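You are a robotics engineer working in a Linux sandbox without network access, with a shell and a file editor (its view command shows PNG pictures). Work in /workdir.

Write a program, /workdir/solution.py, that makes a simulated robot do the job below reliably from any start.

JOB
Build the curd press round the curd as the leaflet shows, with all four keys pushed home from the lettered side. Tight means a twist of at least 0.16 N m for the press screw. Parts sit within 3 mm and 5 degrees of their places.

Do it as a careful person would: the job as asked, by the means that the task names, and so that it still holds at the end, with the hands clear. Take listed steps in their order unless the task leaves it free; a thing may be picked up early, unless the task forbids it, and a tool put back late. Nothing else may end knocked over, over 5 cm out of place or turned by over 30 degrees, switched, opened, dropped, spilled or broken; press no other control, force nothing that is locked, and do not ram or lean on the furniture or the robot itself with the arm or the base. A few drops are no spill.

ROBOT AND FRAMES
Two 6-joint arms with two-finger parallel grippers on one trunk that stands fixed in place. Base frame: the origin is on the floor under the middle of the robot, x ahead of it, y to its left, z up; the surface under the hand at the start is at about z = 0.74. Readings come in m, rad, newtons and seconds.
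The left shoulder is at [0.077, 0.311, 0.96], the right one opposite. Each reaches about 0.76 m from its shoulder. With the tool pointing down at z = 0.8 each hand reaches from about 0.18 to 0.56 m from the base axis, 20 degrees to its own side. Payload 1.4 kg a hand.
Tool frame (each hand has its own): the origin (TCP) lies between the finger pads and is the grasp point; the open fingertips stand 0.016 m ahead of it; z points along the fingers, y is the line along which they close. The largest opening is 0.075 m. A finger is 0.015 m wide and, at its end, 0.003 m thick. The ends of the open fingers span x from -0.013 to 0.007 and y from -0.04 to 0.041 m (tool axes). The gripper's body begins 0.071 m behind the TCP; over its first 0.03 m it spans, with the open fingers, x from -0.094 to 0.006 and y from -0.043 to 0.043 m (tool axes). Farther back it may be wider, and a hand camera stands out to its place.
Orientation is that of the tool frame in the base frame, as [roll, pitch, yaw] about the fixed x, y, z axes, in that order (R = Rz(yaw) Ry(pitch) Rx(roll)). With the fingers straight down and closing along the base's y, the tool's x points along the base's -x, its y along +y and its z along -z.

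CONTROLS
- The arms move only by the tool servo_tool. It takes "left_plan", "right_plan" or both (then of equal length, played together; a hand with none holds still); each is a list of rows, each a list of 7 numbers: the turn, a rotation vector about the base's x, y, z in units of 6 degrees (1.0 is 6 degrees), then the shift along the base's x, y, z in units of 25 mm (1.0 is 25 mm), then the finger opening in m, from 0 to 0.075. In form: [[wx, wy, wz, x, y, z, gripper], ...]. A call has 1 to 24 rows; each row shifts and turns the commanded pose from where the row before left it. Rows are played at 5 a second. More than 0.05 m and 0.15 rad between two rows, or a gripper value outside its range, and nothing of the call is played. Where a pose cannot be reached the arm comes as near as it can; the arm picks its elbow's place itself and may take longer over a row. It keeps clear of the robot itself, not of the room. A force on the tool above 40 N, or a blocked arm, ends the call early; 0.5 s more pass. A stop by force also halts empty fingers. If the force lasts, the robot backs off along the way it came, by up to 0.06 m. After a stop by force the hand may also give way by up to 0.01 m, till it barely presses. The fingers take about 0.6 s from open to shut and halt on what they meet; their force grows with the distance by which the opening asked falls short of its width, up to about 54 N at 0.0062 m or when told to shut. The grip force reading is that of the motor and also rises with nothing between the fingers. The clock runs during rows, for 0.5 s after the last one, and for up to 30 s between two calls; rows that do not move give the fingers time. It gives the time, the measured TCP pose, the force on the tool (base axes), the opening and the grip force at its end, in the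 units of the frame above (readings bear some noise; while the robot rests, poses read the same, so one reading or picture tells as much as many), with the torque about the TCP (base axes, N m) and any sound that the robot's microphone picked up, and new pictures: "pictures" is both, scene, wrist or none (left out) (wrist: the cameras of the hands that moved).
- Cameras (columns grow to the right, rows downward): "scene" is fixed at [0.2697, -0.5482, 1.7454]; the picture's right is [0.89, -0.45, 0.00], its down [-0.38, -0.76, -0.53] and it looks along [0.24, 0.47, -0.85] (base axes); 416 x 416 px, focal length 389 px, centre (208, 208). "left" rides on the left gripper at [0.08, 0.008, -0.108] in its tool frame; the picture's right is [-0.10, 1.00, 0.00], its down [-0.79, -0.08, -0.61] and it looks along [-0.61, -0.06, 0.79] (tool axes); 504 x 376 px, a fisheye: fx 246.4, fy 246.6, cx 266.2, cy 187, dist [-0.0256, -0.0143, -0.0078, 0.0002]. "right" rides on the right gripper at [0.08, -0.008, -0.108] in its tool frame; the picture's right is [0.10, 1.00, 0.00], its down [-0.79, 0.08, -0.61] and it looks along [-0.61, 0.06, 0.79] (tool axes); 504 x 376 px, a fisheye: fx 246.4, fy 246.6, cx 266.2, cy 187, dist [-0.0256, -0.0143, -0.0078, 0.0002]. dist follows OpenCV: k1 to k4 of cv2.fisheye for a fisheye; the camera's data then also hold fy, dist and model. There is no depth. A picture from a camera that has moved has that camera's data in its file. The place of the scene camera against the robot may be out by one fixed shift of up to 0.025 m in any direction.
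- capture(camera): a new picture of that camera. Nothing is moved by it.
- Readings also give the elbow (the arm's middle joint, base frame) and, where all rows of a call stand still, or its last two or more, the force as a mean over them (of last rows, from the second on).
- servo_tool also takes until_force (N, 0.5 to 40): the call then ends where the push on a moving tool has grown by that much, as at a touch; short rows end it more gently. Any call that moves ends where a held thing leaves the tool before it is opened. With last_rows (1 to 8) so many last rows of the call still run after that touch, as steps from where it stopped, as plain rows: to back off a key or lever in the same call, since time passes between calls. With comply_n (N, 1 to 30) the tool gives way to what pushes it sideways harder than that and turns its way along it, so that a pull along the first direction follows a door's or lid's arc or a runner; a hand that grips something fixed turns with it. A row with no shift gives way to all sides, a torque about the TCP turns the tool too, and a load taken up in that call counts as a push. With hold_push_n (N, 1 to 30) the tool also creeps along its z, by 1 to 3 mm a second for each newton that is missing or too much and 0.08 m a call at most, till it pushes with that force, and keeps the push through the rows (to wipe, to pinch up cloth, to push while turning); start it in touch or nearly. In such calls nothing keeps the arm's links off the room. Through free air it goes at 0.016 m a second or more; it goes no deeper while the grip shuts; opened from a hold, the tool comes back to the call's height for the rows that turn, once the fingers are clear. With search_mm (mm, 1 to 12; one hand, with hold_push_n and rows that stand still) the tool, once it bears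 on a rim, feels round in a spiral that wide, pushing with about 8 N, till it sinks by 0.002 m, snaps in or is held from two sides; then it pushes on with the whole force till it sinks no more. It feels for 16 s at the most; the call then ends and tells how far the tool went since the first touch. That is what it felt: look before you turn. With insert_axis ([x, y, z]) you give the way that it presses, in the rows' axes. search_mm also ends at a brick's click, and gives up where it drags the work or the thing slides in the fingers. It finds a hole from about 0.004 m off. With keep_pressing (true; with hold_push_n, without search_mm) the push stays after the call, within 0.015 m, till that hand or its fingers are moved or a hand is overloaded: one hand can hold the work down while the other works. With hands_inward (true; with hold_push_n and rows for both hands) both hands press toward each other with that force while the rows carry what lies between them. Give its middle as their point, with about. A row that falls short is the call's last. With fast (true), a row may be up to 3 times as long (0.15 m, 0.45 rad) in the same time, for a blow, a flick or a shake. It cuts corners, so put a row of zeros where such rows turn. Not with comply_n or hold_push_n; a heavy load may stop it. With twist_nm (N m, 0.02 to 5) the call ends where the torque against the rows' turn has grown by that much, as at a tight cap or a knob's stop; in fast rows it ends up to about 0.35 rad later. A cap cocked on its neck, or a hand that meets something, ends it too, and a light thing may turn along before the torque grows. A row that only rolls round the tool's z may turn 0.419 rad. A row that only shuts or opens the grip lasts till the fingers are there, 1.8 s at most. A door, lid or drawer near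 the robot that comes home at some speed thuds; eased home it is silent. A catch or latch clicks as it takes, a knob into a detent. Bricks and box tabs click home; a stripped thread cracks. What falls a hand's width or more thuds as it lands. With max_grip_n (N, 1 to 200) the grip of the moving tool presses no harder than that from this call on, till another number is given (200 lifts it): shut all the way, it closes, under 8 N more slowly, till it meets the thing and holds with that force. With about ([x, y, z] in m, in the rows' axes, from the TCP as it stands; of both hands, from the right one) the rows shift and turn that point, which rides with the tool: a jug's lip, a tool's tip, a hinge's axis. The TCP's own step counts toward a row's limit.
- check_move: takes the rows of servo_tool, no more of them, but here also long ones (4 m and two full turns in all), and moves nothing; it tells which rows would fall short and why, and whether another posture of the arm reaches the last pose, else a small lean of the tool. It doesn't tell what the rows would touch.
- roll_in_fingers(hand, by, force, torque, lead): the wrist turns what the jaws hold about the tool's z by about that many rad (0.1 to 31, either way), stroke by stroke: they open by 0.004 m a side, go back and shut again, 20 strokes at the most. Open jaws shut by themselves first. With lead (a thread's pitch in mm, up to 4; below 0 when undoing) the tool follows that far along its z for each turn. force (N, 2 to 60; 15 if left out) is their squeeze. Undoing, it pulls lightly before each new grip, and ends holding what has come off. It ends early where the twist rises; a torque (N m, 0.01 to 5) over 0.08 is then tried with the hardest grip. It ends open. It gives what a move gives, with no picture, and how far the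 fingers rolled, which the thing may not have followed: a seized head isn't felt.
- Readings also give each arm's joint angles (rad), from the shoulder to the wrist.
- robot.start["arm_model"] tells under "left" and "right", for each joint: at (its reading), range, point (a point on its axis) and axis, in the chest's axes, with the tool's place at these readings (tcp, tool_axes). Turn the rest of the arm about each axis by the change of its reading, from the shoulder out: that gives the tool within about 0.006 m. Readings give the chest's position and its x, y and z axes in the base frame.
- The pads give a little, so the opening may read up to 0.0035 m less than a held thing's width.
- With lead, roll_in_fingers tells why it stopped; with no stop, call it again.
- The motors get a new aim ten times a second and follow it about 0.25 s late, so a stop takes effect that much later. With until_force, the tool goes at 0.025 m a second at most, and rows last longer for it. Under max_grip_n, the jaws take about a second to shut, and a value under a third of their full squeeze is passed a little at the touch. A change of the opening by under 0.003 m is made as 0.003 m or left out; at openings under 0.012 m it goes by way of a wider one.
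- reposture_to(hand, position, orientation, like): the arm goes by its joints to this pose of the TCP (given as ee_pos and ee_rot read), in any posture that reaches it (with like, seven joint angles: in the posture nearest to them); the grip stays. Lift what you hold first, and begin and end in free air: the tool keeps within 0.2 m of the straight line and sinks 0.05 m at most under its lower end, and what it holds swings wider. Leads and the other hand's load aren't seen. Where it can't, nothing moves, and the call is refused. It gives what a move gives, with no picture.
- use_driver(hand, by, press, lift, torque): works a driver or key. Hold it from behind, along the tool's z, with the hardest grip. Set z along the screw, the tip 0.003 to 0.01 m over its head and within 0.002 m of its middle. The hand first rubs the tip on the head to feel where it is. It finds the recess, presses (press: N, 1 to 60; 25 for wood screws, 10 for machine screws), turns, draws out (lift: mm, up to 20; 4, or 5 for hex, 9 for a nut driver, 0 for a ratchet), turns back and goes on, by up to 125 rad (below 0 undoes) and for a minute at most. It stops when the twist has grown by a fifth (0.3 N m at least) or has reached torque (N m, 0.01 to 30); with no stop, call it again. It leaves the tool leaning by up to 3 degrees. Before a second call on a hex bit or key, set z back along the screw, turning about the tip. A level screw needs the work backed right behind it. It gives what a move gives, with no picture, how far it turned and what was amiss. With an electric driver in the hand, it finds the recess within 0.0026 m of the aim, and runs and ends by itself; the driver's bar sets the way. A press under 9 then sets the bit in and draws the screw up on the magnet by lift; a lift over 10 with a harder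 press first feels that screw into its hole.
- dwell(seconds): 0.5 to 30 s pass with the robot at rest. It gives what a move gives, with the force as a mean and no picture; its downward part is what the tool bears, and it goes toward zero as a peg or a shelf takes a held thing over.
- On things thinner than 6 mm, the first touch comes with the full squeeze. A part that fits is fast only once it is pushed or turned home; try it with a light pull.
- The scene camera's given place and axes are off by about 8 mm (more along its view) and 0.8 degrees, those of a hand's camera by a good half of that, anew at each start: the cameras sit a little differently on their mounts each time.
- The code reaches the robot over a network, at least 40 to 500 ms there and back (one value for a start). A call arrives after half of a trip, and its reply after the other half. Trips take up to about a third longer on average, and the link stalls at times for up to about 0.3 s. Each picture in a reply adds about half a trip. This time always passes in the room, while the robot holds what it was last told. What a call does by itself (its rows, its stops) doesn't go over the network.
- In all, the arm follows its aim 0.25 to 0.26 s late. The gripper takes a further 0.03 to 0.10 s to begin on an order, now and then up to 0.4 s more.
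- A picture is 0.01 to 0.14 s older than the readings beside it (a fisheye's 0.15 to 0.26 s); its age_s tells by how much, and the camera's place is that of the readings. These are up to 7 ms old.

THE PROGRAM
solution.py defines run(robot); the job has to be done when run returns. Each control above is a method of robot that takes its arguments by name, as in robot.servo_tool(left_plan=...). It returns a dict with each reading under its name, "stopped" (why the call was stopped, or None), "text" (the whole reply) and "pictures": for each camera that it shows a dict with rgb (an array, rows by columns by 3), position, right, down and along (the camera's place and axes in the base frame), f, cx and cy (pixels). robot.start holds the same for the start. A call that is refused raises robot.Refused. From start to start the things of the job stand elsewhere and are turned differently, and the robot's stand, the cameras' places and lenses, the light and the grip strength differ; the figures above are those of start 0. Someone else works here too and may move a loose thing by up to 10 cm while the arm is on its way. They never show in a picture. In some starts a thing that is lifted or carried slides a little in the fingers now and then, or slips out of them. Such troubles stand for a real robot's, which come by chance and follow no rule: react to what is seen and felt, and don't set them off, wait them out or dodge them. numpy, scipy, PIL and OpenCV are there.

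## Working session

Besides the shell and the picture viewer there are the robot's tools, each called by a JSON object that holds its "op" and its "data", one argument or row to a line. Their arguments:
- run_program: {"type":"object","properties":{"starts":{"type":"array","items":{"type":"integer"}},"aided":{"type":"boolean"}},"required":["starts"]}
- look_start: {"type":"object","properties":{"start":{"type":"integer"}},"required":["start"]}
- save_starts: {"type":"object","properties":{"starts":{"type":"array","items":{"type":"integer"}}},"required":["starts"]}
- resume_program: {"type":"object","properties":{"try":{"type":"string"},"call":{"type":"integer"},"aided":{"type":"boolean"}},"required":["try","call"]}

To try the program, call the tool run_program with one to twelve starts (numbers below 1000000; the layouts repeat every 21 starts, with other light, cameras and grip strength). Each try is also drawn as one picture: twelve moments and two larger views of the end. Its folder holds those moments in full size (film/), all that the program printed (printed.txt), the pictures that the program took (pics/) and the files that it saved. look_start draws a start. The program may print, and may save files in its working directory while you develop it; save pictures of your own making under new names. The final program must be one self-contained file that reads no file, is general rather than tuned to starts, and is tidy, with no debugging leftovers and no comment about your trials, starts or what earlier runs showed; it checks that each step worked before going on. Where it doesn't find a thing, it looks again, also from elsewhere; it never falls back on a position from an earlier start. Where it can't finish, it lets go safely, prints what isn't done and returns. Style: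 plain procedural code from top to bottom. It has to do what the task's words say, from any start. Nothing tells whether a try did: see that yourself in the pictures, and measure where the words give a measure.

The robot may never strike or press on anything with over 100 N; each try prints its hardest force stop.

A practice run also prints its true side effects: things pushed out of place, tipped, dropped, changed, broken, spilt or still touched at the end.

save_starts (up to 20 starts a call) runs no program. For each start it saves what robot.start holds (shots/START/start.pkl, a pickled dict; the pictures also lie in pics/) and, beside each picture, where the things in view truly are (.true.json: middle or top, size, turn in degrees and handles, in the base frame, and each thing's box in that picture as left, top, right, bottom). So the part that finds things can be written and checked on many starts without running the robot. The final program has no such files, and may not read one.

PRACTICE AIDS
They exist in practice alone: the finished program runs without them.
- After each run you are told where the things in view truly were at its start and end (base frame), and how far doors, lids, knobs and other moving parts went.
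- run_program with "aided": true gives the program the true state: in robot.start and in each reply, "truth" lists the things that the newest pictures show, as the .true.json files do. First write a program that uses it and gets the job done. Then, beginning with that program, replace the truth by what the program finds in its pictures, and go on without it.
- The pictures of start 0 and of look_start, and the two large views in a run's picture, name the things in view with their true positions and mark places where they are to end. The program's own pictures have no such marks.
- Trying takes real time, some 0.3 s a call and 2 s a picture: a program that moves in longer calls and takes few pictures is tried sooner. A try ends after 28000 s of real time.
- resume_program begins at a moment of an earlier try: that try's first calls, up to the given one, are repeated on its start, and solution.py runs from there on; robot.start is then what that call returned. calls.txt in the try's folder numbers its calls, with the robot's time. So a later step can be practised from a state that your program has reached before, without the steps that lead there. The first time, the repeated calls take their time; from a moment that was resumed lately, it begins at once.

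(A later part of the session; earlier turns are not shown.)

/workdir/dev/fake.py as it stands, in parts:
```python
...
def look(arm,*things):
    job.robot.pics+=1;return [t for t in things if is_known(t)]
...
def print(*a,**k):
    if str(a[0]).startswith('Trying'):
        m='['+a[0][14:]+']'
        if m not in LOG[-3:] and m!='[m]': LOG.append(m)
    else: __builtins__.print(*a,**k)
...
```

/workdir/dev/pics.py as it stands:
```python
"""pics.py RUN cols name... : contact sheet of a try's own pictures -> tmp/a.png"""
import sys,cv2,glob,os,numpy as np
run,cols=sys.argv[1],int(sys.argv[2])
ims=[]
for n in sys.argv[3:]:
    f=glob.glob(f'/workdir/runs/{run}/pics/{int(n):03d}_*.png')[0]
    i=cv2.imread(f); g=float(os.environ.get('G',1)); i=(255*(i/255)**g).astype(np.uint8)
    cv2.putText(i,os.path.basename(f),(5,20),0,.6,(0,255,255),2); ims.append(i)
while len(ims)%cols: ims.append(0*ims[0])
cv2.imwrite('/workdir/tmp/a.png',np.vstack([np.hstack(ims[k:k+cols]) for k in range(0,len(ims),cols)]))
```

```bash
cd /workdir; python3 dev/pics.py 029_start82 3 338 340 345 347 356 365; cp tmp/a.png tmp/b.png;  python3 dev/pics.py 029_start84 3 885 887 891 897 861 848; for n in 338 340 345 347 356 365 543; do cut -c1-150 runs/029_start82/pics/${n}_left.json; echo; done
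```

```text
{"position": [0.2844, 0.2426, 0.9037], "right": [0.9887, 0.143, 0.0453], "down": [0.0608, -0.6578, 0.7507], "along": [0.1371, -0.7395, -0.6591], "f": 

{"position": [0.2853, 0.2523, 0.8676], "right": [0.9891, 0.1394, 0.0492], "down": [0.0403, -0.5745, 0.8175], "along": [0.1422, -0.8066, -0.5738], "f":

{"position": [0.2891, 0.2486, 0.8714], "right": [0.9906, 0.1265, 0.0517], "down": [0.0288, -0.5628, 0.8261], "along": [0.1335, -0.8169, -0.5611], "f":

{"position": [0.2927, 0.2085, 0.8912], "right": [0.9909, 0.1327, 0.0211], "down": [0.0941, -0.797, 0.5967], "along": [0.096, -0.5893, -0.8022], "f": 2

{"position": [0.2915, 0.2099, 0.89], "right": [0.9893, 0.1437, 0.0248], "down": [0.1008, -0.7966, 0.596], "along": [0.1054, -0.5872, -0.8025], "f": 24

{"position": [0.2917, 0.2095, 0.8892], "right": [0.9889, 0.1457, 0.0304], "down": [0.0974, -0.7882, 0.6077], "along": [0.1126, -0.598, -0.7936], "f": 

{"position": [0.2868, 0.2096, 0.8871], "right": [0.9859, 0.1639, 0.0349], "down": [0.1096, -0.7881, 0.6058], "along": [0.1267, -0.5933, -0.7949], "f":
```

View /workdir/tmp/b.png

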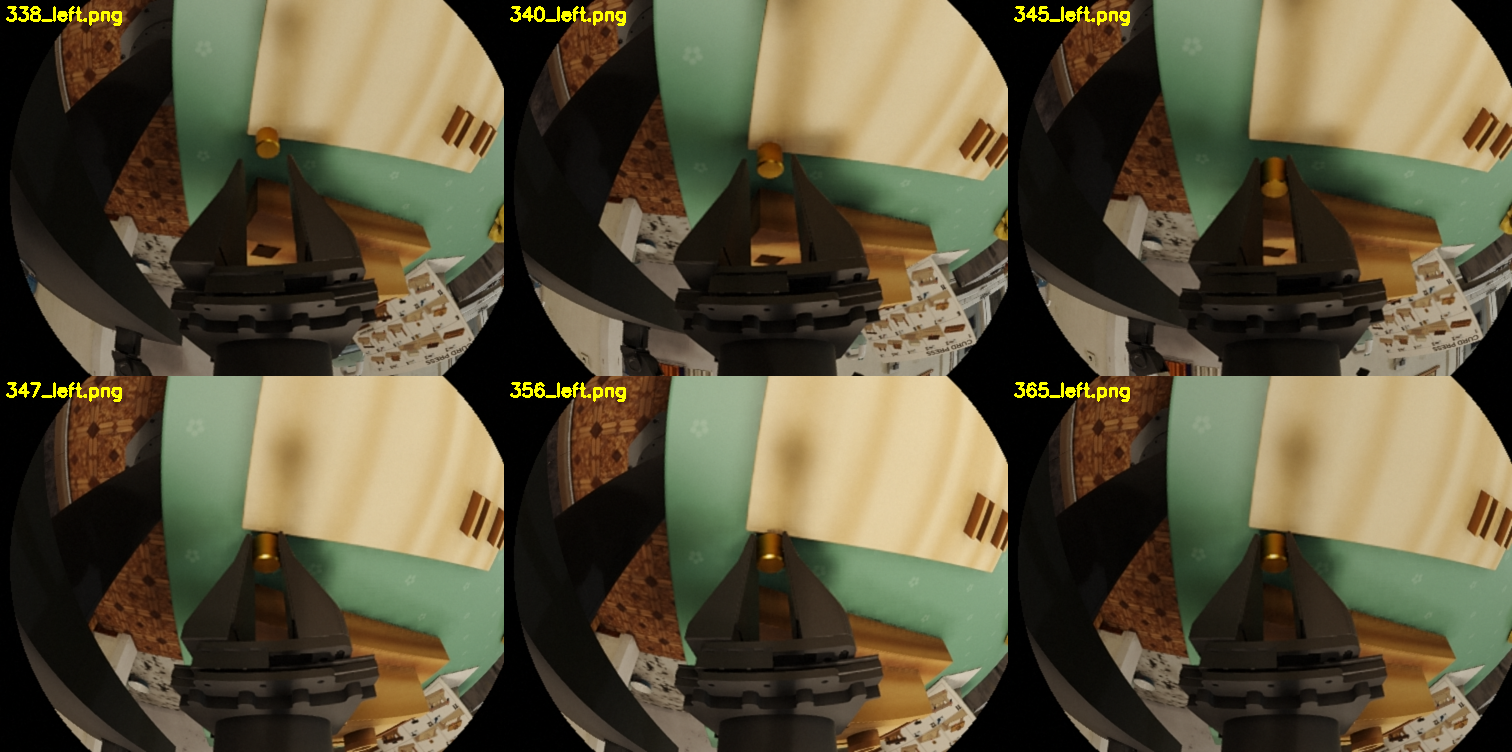

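View /workdir/tmp/a.png

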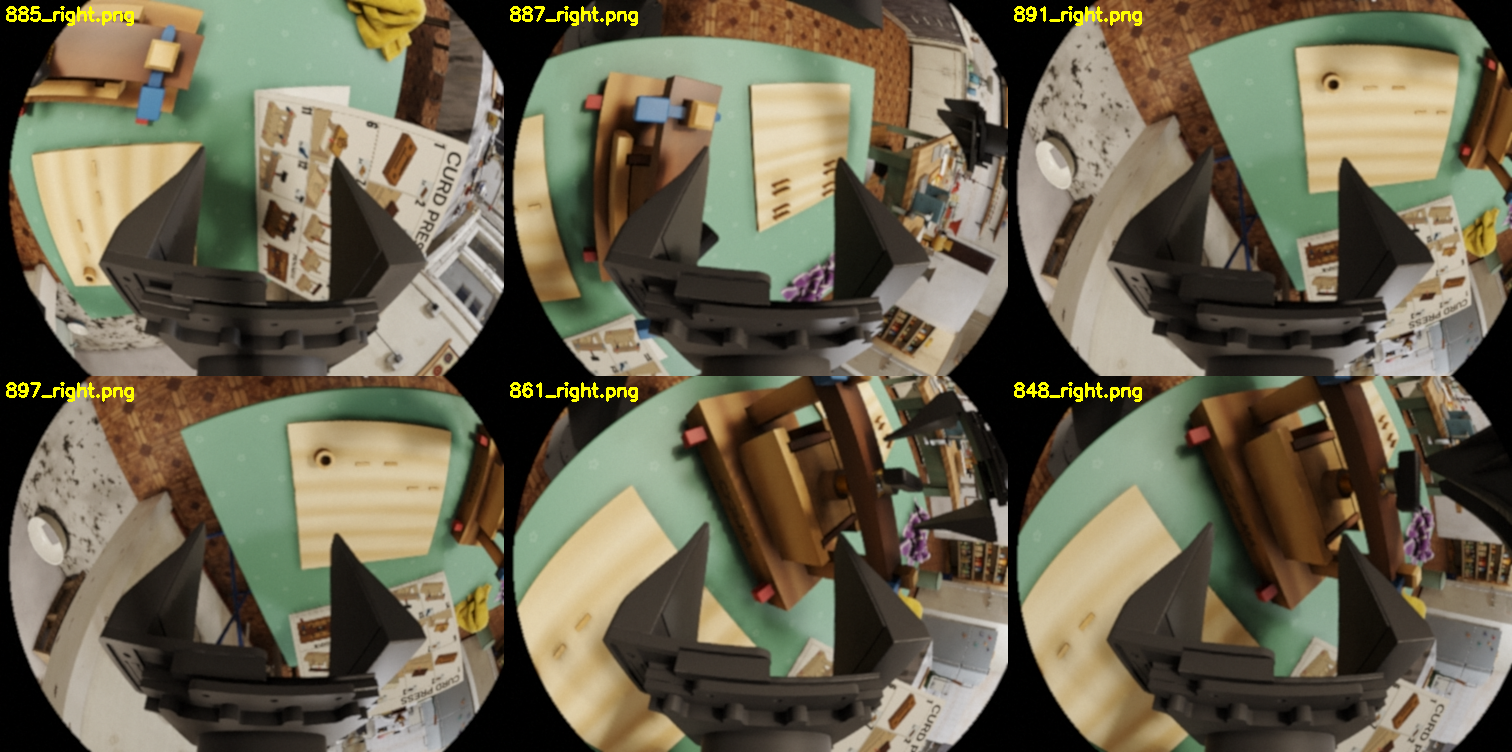

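```bash
cd /workdir; ls runs/029_start80/pics | grep png | sed -n '60,140p' | sed 's/.png//; s/_left/l/; s/_right/r/' | tr '\n' ' '; echo; sed -n '160,240p' runs/029_start80/calls.txt | awk '{printf "%s:%s%s ", $1,$2,substr($4,1,1)}'
```

```text
183r 186l 187r 190l 192l 198l 205l 207l 209l 212l 214l 216r 218r 229l 232l 234l 236l 238l 241l 243l 249l 251l 253l 256l 258l 260l 262l 264l 271l 273l 275l 277l 279l 282l 284l 290l 292l 294l 296l 299l 301r 303r 305r 307r 309r 312r 318r 320r 322r 324r 327r 329r 331r 337r 339r 342r 344r 346r 348r 350r 356r 359r 361r 363r 365r 367r 369r 376r 378r 380r 382r 384r 386l 388l 390l 393l 395r 397r 399r 401r 
160:258.1c 161:260.1s 162:260.3c 163:262.1s 164:263.1s 165:264.8s 166:266.2s 167:267.0s 168:267.2c 169:270.4s 170:272.4s 171:273.4s 172:275.5s 173:277.4s 174:277.5c 175:282.1s 176:282.2c 177:285.4s 178:285.5c 179:288.6s 180:288.8c 181:291.7s 182:291.8c 183:299.8s 184:299.9c 185:301.7s 186:301.8c 187:303.6s 188:305.0s 189:306.5s 190:307.5s 191:308.6s 192:310.6s 193:314.1s 194:317.5s 195:319.6s 196:319.7c 197:322.4s 198:322.5c 199:325.3s 200:325.4c 201:329.2s 202:329.3c 203:333.7s 204:333.8c 205:340.3s 206:340.5c 207:342.2s 208:342.4c 209:344.2s 210:345.2s 211:346.3s 212:348.3s 213:350.2s 214:350.3c 215:354.5s 216:354.6c 217:357.1s 218:357.2c 219:360.8s 220:360.9c 221:364.9s 222:365.1c 223:372.1s 224:372.2c 225:374.9s 226:375.0c 227:376.8s 228:376.9c 229:378.7s 230:379.8s 231:380.8s 232:382.9s 233:384.7s 234:384.9c 235:389.6s 236:389.7c 237:392.4s 238:392.5c 239:395.9s 240:396.1c 
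```

```bash
cd /workdir; python3 dev/pics.py 029_start80 3 190 192 198 205 207 209 212 214 229
```

```text
(no output)
```

View /workdir/tmp/a.png

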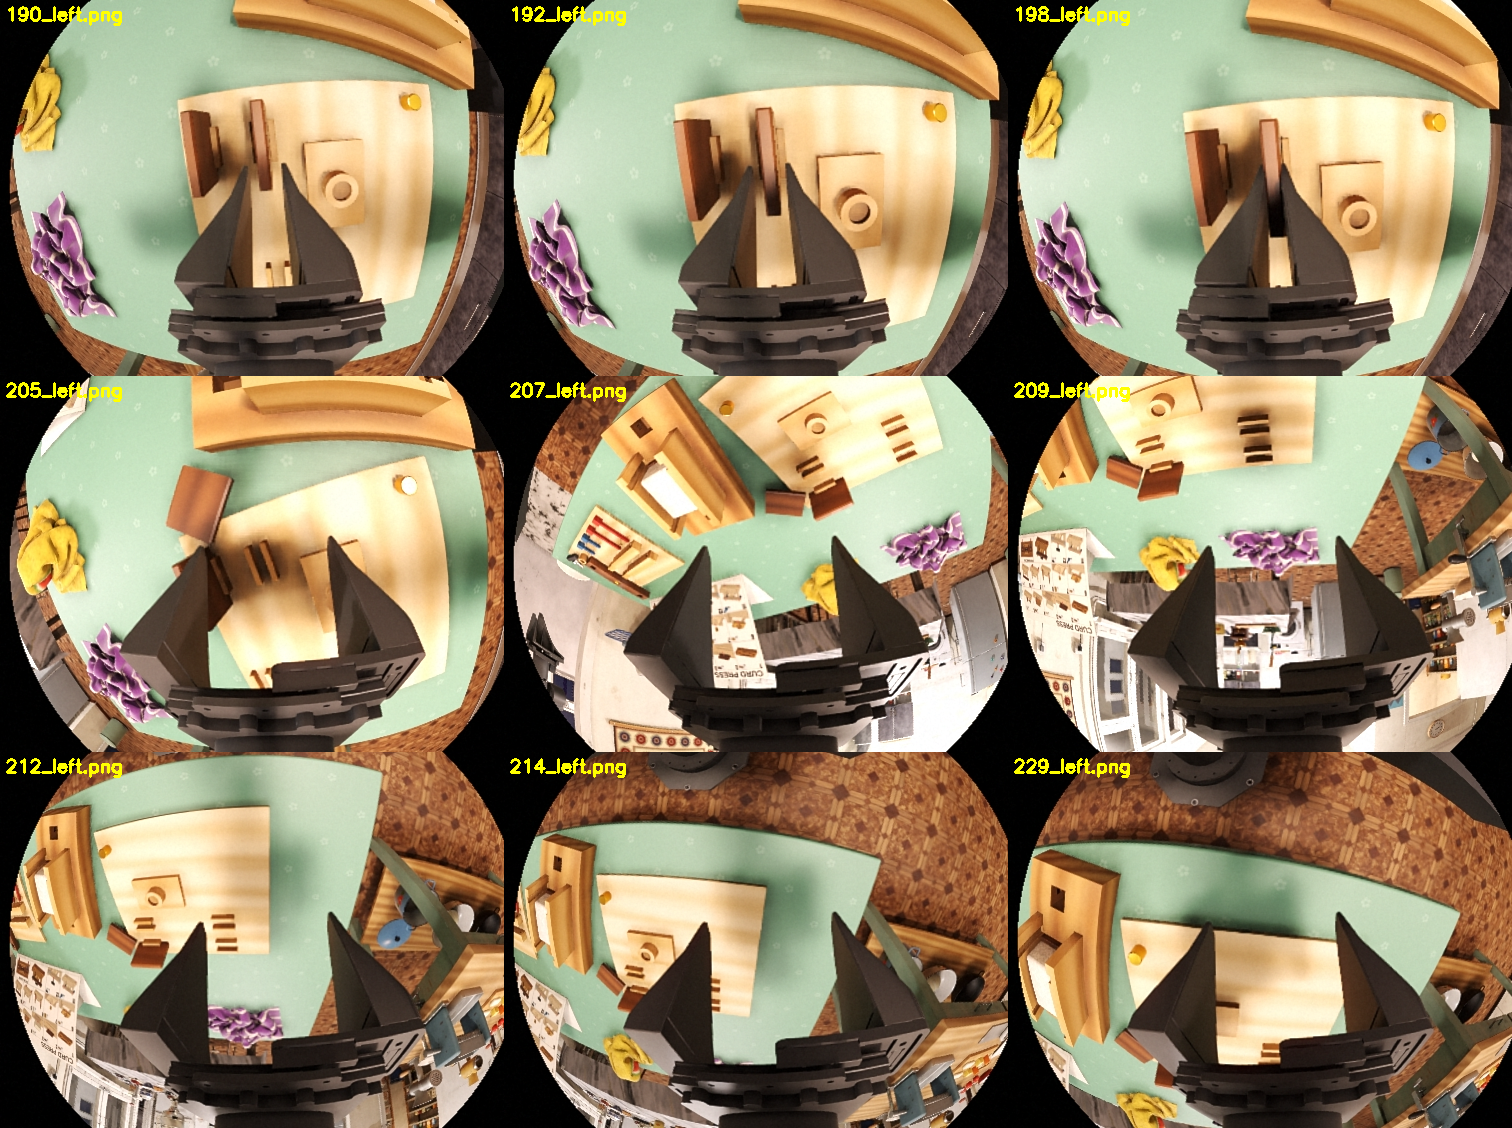

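```bash
cd /workdir
cat dev/hook.py; cat dev/fake.py; python3 - <<'E'
import json,glob
f=sorted(glob.glob('/workdir/shots/0/pics/*.true.json'))[0] if glob.glob('/workdir/shots/0/pics/*.true.json') else None
print(f); 
if f: print(open(f).read()[:1500])
E
```

```text
# ================================================================ DEV HOOK
import os, sys, pickle, time, types, glob, traceback, json
np.set_printoptions(precision=2, suppress=True, linewidth=200)
_m = types.ModuleType('solmod'); _m.Node = Node; Node.__module__ = 'solmod'; sys.modules['solmod'] = _m
D = SimpleNamespace(calls=0, t=0.0, log=open('log.txt', 'w', buffering=1), step=0, skip=0, t0=time.time(), start=int(os.getcwd().split('start')[-1]), notes=[])
D.cfg = json.load(open('/workdir/dev/cfg.json'))
os.makedirs('v', exist_ok=True); TRIES = D.cfg.get('tries', 10)
_STATIC = {**{('kind', n): k for n, k in KINDS.items()}, **{('form', n): k.form for n, k in KINDS.items()}}
def say(*a): print_(f'{D.calls:4d} {D.t:6.1f}', *a, file=D.log)
print_ = print
def print(*a):
    say('PRINT', *a)
    if 'not finished' in str(a[0]): print_(f'[{D.calls}]', *a)
class _P(pickle.Pickler):
    def persistent_id(self, o):
        if o is job.robot or isinstance(o, SimpleNamespace) and hasattr(o, 'slopes'): return ('none', '')
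        for k, v in _STATIC.items():
            if o is v: return k
class _U(pickle.Unpickler):
    def persistent_load(self, k): return _STATIC.get(tuple(k))
def checkpoint(tag):
    say('CHECKPOINT', tag)
    with open(f'ck_{D.calls:04d}.pkl', 'wb') as f: _P(f).dump((D.t, D.calls, D.step, vars(job)))
class _R:
    def __init__(s, r): s.r = r; s.start = r.start; s.Refused = r.Refused
    def __getattr__(s, n):
        def f(**k):
            D.calls += 1
            r = getattr(s.r, n)(**k); D.t = r.get('time', D.t); D.last = r
            if r.get('stopped'): say('STOPPED', r['stopped'])
            for line in r.get('text', '').split('\n'):
                if 'sound' in line or 'heard' in line or 'short' in line or 'note' in line: say('TEXT', line)
            if n == 'capture': D.pic = r['pictures'][k['camera']]
            return r
        return f
_begin, _survey, _install, _parts, _lettered, _follow, _track, _look, _bear, _put, _take, _plan, _find, _setf, _run, _sits, _poke, _isin, _tighten, _roll, _insert = (
    begin, survey, install, parts, find_lettered_side, follow, track, look, bear, put, take, plan_move, find, set_fingers, run, sits, poke, is_in, tighten, roll, insert)
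_NAMES = {'base': 'press base', 'plate': 'drain plate', 'curd': 'curd block', 'side board': 'grooved board', 'follower': 'press follower', 'pad': 'thrust pad',
          'upright': 'press upright', 'beam': 'press beam', 'screw': 'press screw'}
D.truth = {}; D.thing = None
def _wanted(step):
    todo = D.cfg.get('steps', {}).get(str(D.start), D.cfg.get('default'))
    if todo is None or step == 1: return True
    if step > max(todo): raise Trouble('dev stop')
    return step in todo
def begin(robot):
    _begin(_R(robot)); job.memo = {}
    if robot.start['time'] > 0:
        best = None
        for f in sorted(glob.glob(f'/workdir/runs/{D.cfg["from"]}_start{D.start}/ck_*.pkl')):
            c = _U(open(f, 'rb')).load()
            e = abs(c[0] - robot.start['time']) / 5 + 20 * (np.abs(c[3]['arms'][0].read - job.arms[0].read).max() + np.abs(c[3]['arms'][1].read - job.arms[1].read).max())
            if best is None or e < least: best, least, which = c, e, f
        say('resume from', which, least, robot.start['time'], best[0])
        r = job.robot; D.t, D.calls, D.skip, state = best
        vars(job).update(state); job.robot = r; take_readings(robot.start); say('RESUMED')
        vars(job).setdefault('berth', BERTH); vars(job).setdefault('in_the_way', None); vars(job).setdefault('tight', False)
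        for t in job.things:
            for k, v in dict(awkward=False, origin=pose_of(t) if is_known(t) else None, confirmed=False, detours=0, misses=[]).items(): vars(t).setdefault(k, v)
            if t.seat: vars(t.seat).setdefault('drop', 0)
def survey():
    if not D.skip: _survey()
def parts(name):
    if name not in job.memo: job.memo[name] = _parts(name)
    return job.memo[name]
def find_lettered_side():
    _lettered(); say('LETTERED yaw', round(yaw_of(job.base.local) / DEG))
_keyh, _setbase, _recheck, _examine = keyhole_signs, set_base, recheck, examine
def keyhole_signs(view, base):
    r = _keyh(view, base); say('signs', np.round(r, 1).tolist()); return r
def set_base():
    return D.skip > 1 or _setbase()
_ORDER = {'base': 1, 'plate': 2, 'curd': 3, 'side board': 4, 'end board': 6, 'follower': 8, 'pad': 9, 'upright': 10, 'long key': 12, 'beam': 14, 'short key': 15, 'screw': 17}
D.done = []
def install(thing, seats):
    if thing not in D.done:
        D.step = _ORDER[thing.name] + sum(t.name == thing.name for t in D.done); D.done.append(thing); thing.seats = seats
        if D.step < D.skip or not _wanted(D.step): return
    say('=====', D.step, thing.name); checkpoint('install'); t = D.t; D.thing = thing
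    try: _install(thing, seats)
    finally: D.notes.append(f'{thing.name[:2]}{D.t - t:.0f}')
def recheck(key):
    if key in job.built and (D.skip < 18 or job.tight):
        D.thing = key; say('===== recheck', key.name); _recheck(key); say('recheck', rel(key, moved_seat(key.seat, key.seat.way * key.seat.rest)))
def examine(arm, thing, seat):
    say('EXAMINE'); return _examine(arm, thing, seat)
def put(arm, seat):
    checkpoint('put'); D.seat = seat; _put(arm, seat)
def poke(key):
    checkpoint('poke'); D.seat = moved_seat(key.seat, key.seat.way * key.seat.rest); _poke(key)
def plan_move(thing, seats):
    P = _plan(thing, seats); T = pose_of(thing) @ P.grasp.tool[0]
    say('plan', thing.name, P.arm.name, round(P.mark, 2), 'direct' if P.seat in seats else 'staging', 'pt', carry(P.grasp.gripped[0], PAD_POINT * Z) / MM,
        'lean', round(np.arccos(-T[2, 2]) / DEG), 'skew', round(norm(gap(P.grasp.tool[0], P.grasp.gripped[0])[:3]) / DEG), 'seat', (seat_pose(P.seat)[:3, 3] / MM).round())
    return P
def follow(arm, path, pace=1.0):
    try: _follow(arm, path, pace)
    finally:
        e = gap(tool_at(arm, path[-1]), tool_at(arm, arm.q))
        say('move', arm.name[0], 'at', pose_of(arm)[:3, 3].round(3) * 1000, 'len', round(norm(gap(*tool_at(arm, path[[0, -1]]))[3:]) / MM), 'err', (e[3:] / MM).round(1), 'w', round(arm.width / MM, 1))
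def set_fingers(arm, opening, **o):
    q = arm.q; _setf(arm, opening, **o); say('fingers', arm.name[0], round(opening / MM, 1), '->', round(arm.width / MM, 1), 'F', D.last[arm.name + '_gripper_force'], 'moved', (gap(tool_at(arm, q), pose_of(arm))[3:] / MM).round(1))
def rel(thing, seat):
    e = gap(seat_pose(seat) @ frame(seat.foot), pose_of(thing) @ frame(seat.foot)); R = pose_of(seat.on)[:3, :3].T
    return f'foot {(R @ e[3:] / MM).round(1)} rot {(R @ e[:3] / DEG).round(1)}'
def bear(arm, point, *stages):
    thing = arm.held; _bear(arm, point, *stages); seat = getattr(D, 'seat', None)
    if seat is None: return
    toe = pose_of(seat.on)[:3, :3].T @ (carry(pose_of(thing), seat.toe) - carry(seat_pose(seat), seat.toe)) / MM
    say(' ', sys._getframe(1).f_code.co_name, len(stages), rel(thing, seat), f'toe {toe.round(1)}' * bool(np.allclose(point, seat.toe)), 'F', (pose_of(seat.on)[:3, :3].T @ (stages[-1][1] * np.ones(3))).round(1))
def sits(thing, seat):
    b = rel(thing, seat); D.ag = []; r = _sits(thing, seat); say('fits', r, b, np.round(D.ag, 2), '->', rel(thing, seat)); return r
_agree = agreement
def agreement(thing, T):
    r = _agree(thing, T); D.ag.append(r); return r
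def is_in(thing, seat):
    r = _isin(thing, seat); say('is_in', r, rel(thing, seat)); return r
def track(view, thing):
    T = inv(pose_of(view.camera)) @ pose_of(thing); f = sighting(view, thing); r = _track(view, thing)
    view.pose = pose_of(view.camera); e = gap(view.pose @ T @ frame(middle_of(thing.form)), pose_of(thing) @ frame(middle_of(thing.form)))
    if thing is D.thing or thing is job.base or (f.length > 60 and (not r or norm(e[3:]) > 1.5 * MM)):
        D.seen.append(f'{thing.name[:6]}{"" if r else "!"} {f.score:.2f}/{f.length:.0f}/{f.strain:.0f} d{norm(e[3:]) / MM:.1f},{norm(e[:3]) / DEG:.1f}')
    return r
def draw(view, name):
    view.pose = pose_of(view.camera); im = cv2.resize(view.rgb, None, fx=2, fy=2, interpolation=cv2.INTER_CUBIC)
    for t in known_things():
        p, _, _ = outline(view, t.form, pose_of(t), in_the_way(t, view))
        for u, v in ((pixels(view, carry(inv(view.pose) @ pose_of(t), p)) + .5) * 2).astype(int):
            im[v, u] = (255, 0, 255) if t.parent in job.arms else (0, 255, 255)
    cv2.imwrite(f'v/{D.calls:04d}{name}.jpg', im[:620, :, ::-1], [cv2.IMWRITE_JPEG_QUALITY, 92, cv2.IMWRITE_JPEG_SAMPLING_FACTOR, cv2.IMWRITE_JPEG_SAMPLING_FACTOR_444])
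def _truth_line(thing):
    L = D.last.get('truth') or []
    for t in L:
        if t['name'] == 'press base': D.tbase = t
    if thing is None or not is_known(thing) or not hasattr(D, 'tbase') or not is_known(job.base): return ''
    B = pose_of(job.base); mid = carry(pose_of(thing), middle_of(thing.form))
    ts = [t for t in L if t['name'] == _NAMES.get(thing.name, thing.name)]
    if not ts: return 'T?'
    t = min(ts, key=lambda t: norm(np.array(t['centre']) - mid))
    if thing is job.base or norm(mid - B[:3, 3]) > 0.22: return f'T d{((np.array(t["centre"]) - mid) / MM).round()} tilt {t["tilt"]} yaw {t["yaw"]}'
    true = (B[:3, :3].T @ (np.array(t['centre']) - D.tbase['centre'])) / MM - [0, 0, 22.5]
    return f'T {true.round(1)} est {(carry(inv(B), mid) / MM).round(1)} tilt {t["tilt"]} yaw {t["yaw"] - D.tbase["yaw"]}'
def look(arm, *things):
    D.seen = []
    if D.cfg.get('states'):
        with open(f'v/{D.calls + 1:04d}.pkl', 'wb') as f: _P(f).dump((D.t, D.calls, D.step, vars(job)))
    r = _look(arm, *things); say('look', arm.name[0], ' | '.join(D.seen), _truth_line(D.thing) if 'truth' in D.last else ''); draw(arm.view, arm.name[0])
    if arm.held is not None: say('   in hand', (arm.held.local[:3, 3] / MM).round(1), (turn_of(arm.held.local[:3, :3] @ D.__dict__.get('R0', np.eye(3)).T) / DEG).round(1))
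    return r
def take(arm, thing, grasp):
    D.R0 = inv(grasp.gripped[0])[:3, :3]; _take(arm, thing, grasp)
def find(thing, views, region, least=0.37, count=6):
    r = _find(thing, views, region, least, count); say('find', thing.name, r, round(thing.mark, 2), r and (carry(pose_of(thing), middle_of(thing.form)) / MM).round()); return r
def run(robot):
    try: _run(robot)
    except Exception:
        say(traceback.format_exc()); print_(traceback.format_exc()[-600:])
    print_(' '.join(D.notes), f'calls {D.calls} t {D.t:.0f} real {time.time() - D.t0:.0f}')
TIGHT = D.cfg.get('tight', TIGHT); STROKES = D.cfg.get('strokes', STROKES)
def tighten(screw, spare):
    if D.step == 18 and D.cfg.get('tight'): return True
    D.step = 18; _wanted(D.step); say('=====', D.step, 'tighten'); checkpoint('tighten'); D.thing = screw; return _tighten(screw, spare)
def roll(arm, screw, R, end):
    a = roll_of(arm, R); _roll(arm, screw, R, end); L = D.last
    say('roll', round(a / DEG), round(end / DEG), round(roll_of(arm, R) / DEG, 1), 'w', round(arm.width / MM, 1), 'g', L[arm.name + '_gripper_force'], 'ft', L[arm.name + '_ft_torque'], L[arm.name + '_contact_force'], 'h', round(over_pad(screw) / MM, 1))
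    D.n = getattr(D, 'n', 0) + (arm.twist > 0.13)
    if D.cfg.get('tight') and D.n > 40: raise Trouble('dev stop')
    if D.cfg.get('tight') and arm.twist > 0.13 and end > a: look(other_arm(arm), job.base); say('   truth', [(t['name'][-5:], t['centre'], t['yaw']) for t in D.last.get('truth', []) if t['name'] in ('press base', 'press screw', 'thrust pad', 'press follower', 'press beam')])
# kinematic stand-in for the robot: checks planning and control flow, no pictures
exec(open('/workdir/dev/study.py').read().split('H2=')[0])
class Fake:
    class Refused(Exception): pass
    def __init__(s,start):
        s.start=start;s.T={h:read_pose(start,h) for h in HANDS};s.w={h:.075 for h in HANDS};s.screw=None;s.t=0;s.calls=0;s.pics=0
    def servo_tool(s,left_plan=None,right_plan=None,**o):
        for h,p in zip(HANDS,(left_plan,right_plan)):
            for r in p or []:
                six=np.array(r[:6])*ROW_UNITS;assert norm(six[:3])<.15 and norm(six[3:])<.05
                s.T[h]=nudged(s.T[h],six);s.w[h]=r[6] if r[6]>0 else s.width;s.t+=.2
        s.t+=.8;s.calls+=1;r={'stopped':None,'text':''}
        for h in HANDS:
            r[h+'_ee_pos']=s.T[h][:3,3];r[h+'_ee_rot']=Rotation.from_matrix(s.T[h][:3,:3]).as_euler('xyz');r[h+'_gripper_width']=s.w[h]
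            r[h+'_contact_force']=r[h+'_ft_torque']=[0,0,.6*(s.screw is not None and over_pad(s.screw)<0)];r[h+'_joint angles']=None
        return r
JOINT_FLEX=JOINT_FLEX*0;JOINT_BACKLASH=JOINT_BACKLASH*0;JOINT_STICKING=JOINT_STICKING*1e-3;JOINT_STIFFNESS=JOINT_STIFFNESS*1e4
LOG=[]
def look(arm,*things):
    job.robot.pics+=1;return [t for t in things if is_known(t)]
def observe(v,t): pass
def keyhole_signs(v,b): return [(-1,1,5)]
_take=take
def take(arm,thing,grasp):
    job.robot.width=grasp.width[0]
    if STRESS and thing.name in LOOSE and not hasattr(thing,'moved') and RNG.random()<.6:
        thing.moved=True
        for _ in range(200):
            d=RNG.uniform(.03,.1)*rz(RNG.uniform(0,7))@X;T=pose_of(thing);c=carry(T,middle_of(thing.form))
            U=settled(thing,shifted(pivot(c,Z*RNG.normal(0,.3))@T,d))[0];p=carry(U,thing.form.points[::3])
            if clearance(p+2*MM*Z,0,obstacles(thing,*job.trays),floor=0)>4*MM and .27<(c+d)[0]<.6 and p[:,0].min()>.22 and abs((c+d)[1])<.52 and np.ptp(ground(p))==0:
                lay(thing,U);thing.seat=None;LOG.append('mv');raise Trouble('m')
    _take(arm,thing,grasp)
    if STRESS:
        p=PAD_POINT*Z;k=.3 if thing.name in('base','beam') else 1
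        thing.local=shifted(pivot(p,RNG.normal(0,[.5,3,.5])*DEG*k)@thing.local,RNG.normal(0,[1.2,.2,1.2])*MM)
STRESS=int(os.environ.get('STRESS',0));LOOSE=('curd','plate','follower','pad','beam','screw')
def seek(thing): thing.lost=False;return True
def agreement(thing,T): return 1.0
_tighten=tighten
def tighten(screw,spare):
    job.robot.screw=screw;return bool(os.environ.get("ONLY")) or _tighten(screw,spare)
_plan=plan_move
def plan_move(thing,seats):
    t0=time.time();P=_plan(thing,seats)
    if thing.parent not in job.arms: LOG.append(f"{thing.name[:2]}{P.arm.name[0].upper()}{abs(P.mark):.1f}"+('' if P.seat in seats else '>'))
    return P
_poke=poke
def poke(key):
    job.robot.width=0;_poke(key);LOG.append('poke')
_bv=best_view
def best_view(arm,points,slant,screens=(),nearest=0):
    c,T=_bv(arm,points,slant,screens,nearest)
    if T is None: LOG.append('noview')
    if len(screens) and c>5: LOG.append(f'w{c:.1f}')
    return c,T
_install=install
def install(thing,seats):
    only=os.environ.get('ONLY')
    if only and thing.name not in only.split(','):
        attach(thing,seats[0].on,seats[0].local,np.zeros((6,6)));thing.seat=seats[0];thing.seats=seats;job.built+=[thing]*(thing is not job.base);return
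    try: _install(thing,seats)
    except Trouble:
        dump(f'/workdir/tmp/fail_{STRESS}_{CUR}_{thing.name[:3]}.pkl',thing,seats);LOG.append('FAIL');attach(thing,seats[0].on,seats[0].local,np.zeros((6,6)));thing.seat=seats[0]
        for a in job.arms: a.held=None
def print(*a,**k):
    if str(a[0]).startswith('Trying'):
        m='['+a[0][14:]+']'
        if m not in LOG[-3:] and m!='[m]': LOG.append(m)
    else: __builtins__.print(*a,**k)
def dump(p,thing,seats):
    import pickle
    pickle.dump(([(t.name,pose_of(t)) for t in known_things()],known_things().index(thing),[a.errors for a in job.arms],getattr(thing,'origin',None)),open(p,'wb'))
def setup(s,flip=False):
    by=world(s);R=Fake(survey(s)[0]);job.robot=R;job.base=by['base'][0];job.trays.sort(key=lambda t:t.name)
    if flip: job.base.local=job.base.local@frame(R=rz(np.pi))
    for a in job.arms: a.q_seen,a.command,a.opening,a.slack=a.q,a.q,WIDE,np.zeros(6)
    job.berth,job.in_the_way,job.tight=BERTH,None,False
    m=np.mean([t.local[:2,3] for t in job.trays],0);job.top=np.array([[m[0]-.195,m[1]-.6],[.8,m[1]+.6]])
    for a in job.arms: a.hoped=np.inf
    if 'pad' not in by: t=add_thing('pad',1);t.lost=False;t.local=frame([.4,.25,.75])
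    ex=pk(f'/workdir/dev/extra{s}.pkl');ref=job.trays[1].local
    if 'screw' not in by: t=add_thing('screw',-1);t.lost=False;t.local=ref@ex['screw']
    t=add_thing('holder',-1);t.lost=False;t.local=ref@frame(np.array([-87.4,-98.8,0])*MM)
    for t in parts('pad'): lay(t,t.local)
    for a in job.arms if STRESS else (): a.errors[:6]=RNG.normal(0,1.3*DEG,6)
    return R
if __name__=='__main__':
    for s in map(int,sys.argv[1:]):
        CUR=s;RNG=np.random.default_rng(s+1000*STRESS);t0=time.time();LOG.clear();R=setup(s%100,s>=100)
        try: build()
        except Trouble as e: LOG.append('FAIL '+str(e))
        print(s,(pose_of(job.base)[:2,3]/MM).round(),round(job.top[0,0]/MM),' '.join(LOG),f'| {R.t:.0f}s {R.calls}c {R.pics}p cpu{time.time()-t0:.0f}',flush=True)
/workdir/shots/0/pics/000_left.true.json
{"time_s": 0.0, "things": [{"name": "press base", "centre": [0.459, -0.004, 0.762], "size": [0.27, 0.13, 0.045], "yaw": -20.0, "tilt": 0, "foot_top_z": [0.74, 0.785], "box": [55, 144, 122, 256]}, {"name": "drain plate", "centre": [0.423, 0.424, 0.755], "size": [0.088, 0.057, 0.011], "yaw": -87.0, "tilt": 0, "foot_top_z": [0.75, 0.761], "box": [230, 157, 286, 193]}, {"name": "curd block", "centre": [0.325, 0.465, 0.77], "size": [0.084, 0.054, 0.04], "yaw": 42.0, "tilt": 0, "foot_top_z": [0.75, 0.79], "box": [246, 92, 311, 156]}, {"name": "grooved board", "centre": [0.546, 0.411, 0.787], "size": [0.14, 0.014, 0.074], "yaw": -87.0, "tilt": 0, "foot_top_z": [0.75, 0.824], "box": [221, 222, 298, 257]}, {"name": "end board", "centre": [0.554, 0.256, 0.781], "size": [0.07, 0.01, 0.062], "yaw": -87.0, "tilt": 0, "foot_top_z": [0.75, 0.812]}, {"name": "press upright", "centre": [0.484, -0.261, 0.763], "size": [0.026, 0.026, 0.178], "yaw": 99.0, "tilt": 90, "foot_top_z": [0.75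, 0.776], "box": [33, 207, 64, 225]}, {"name": "grooved board", "centre": [0.491, 0.408, 0.787], "size": [0.14, 0.014, 0.074], "yaw": -87.0, "tilt": 0, "foot_top_z": [0.75, 0.824], "box": [213, 198, 295, 237]}, {"name": "end board", "centre": [0.5, 0.253, 0.781], "size": [0.07, 0.01, 0.062], "yaw": -87.0, "tilt": 0, "foot_top_z": [0.75, 0.812]}, {"name": "press upright", "centre": [0.433, -0.254, 0.763], "size": [0.026, 0.026, 0.178], "yaw": 99.0, "tilt": 90, "foot_top_z": [0.75, 0.776], "box": [27, 195, 57, 210]}
```

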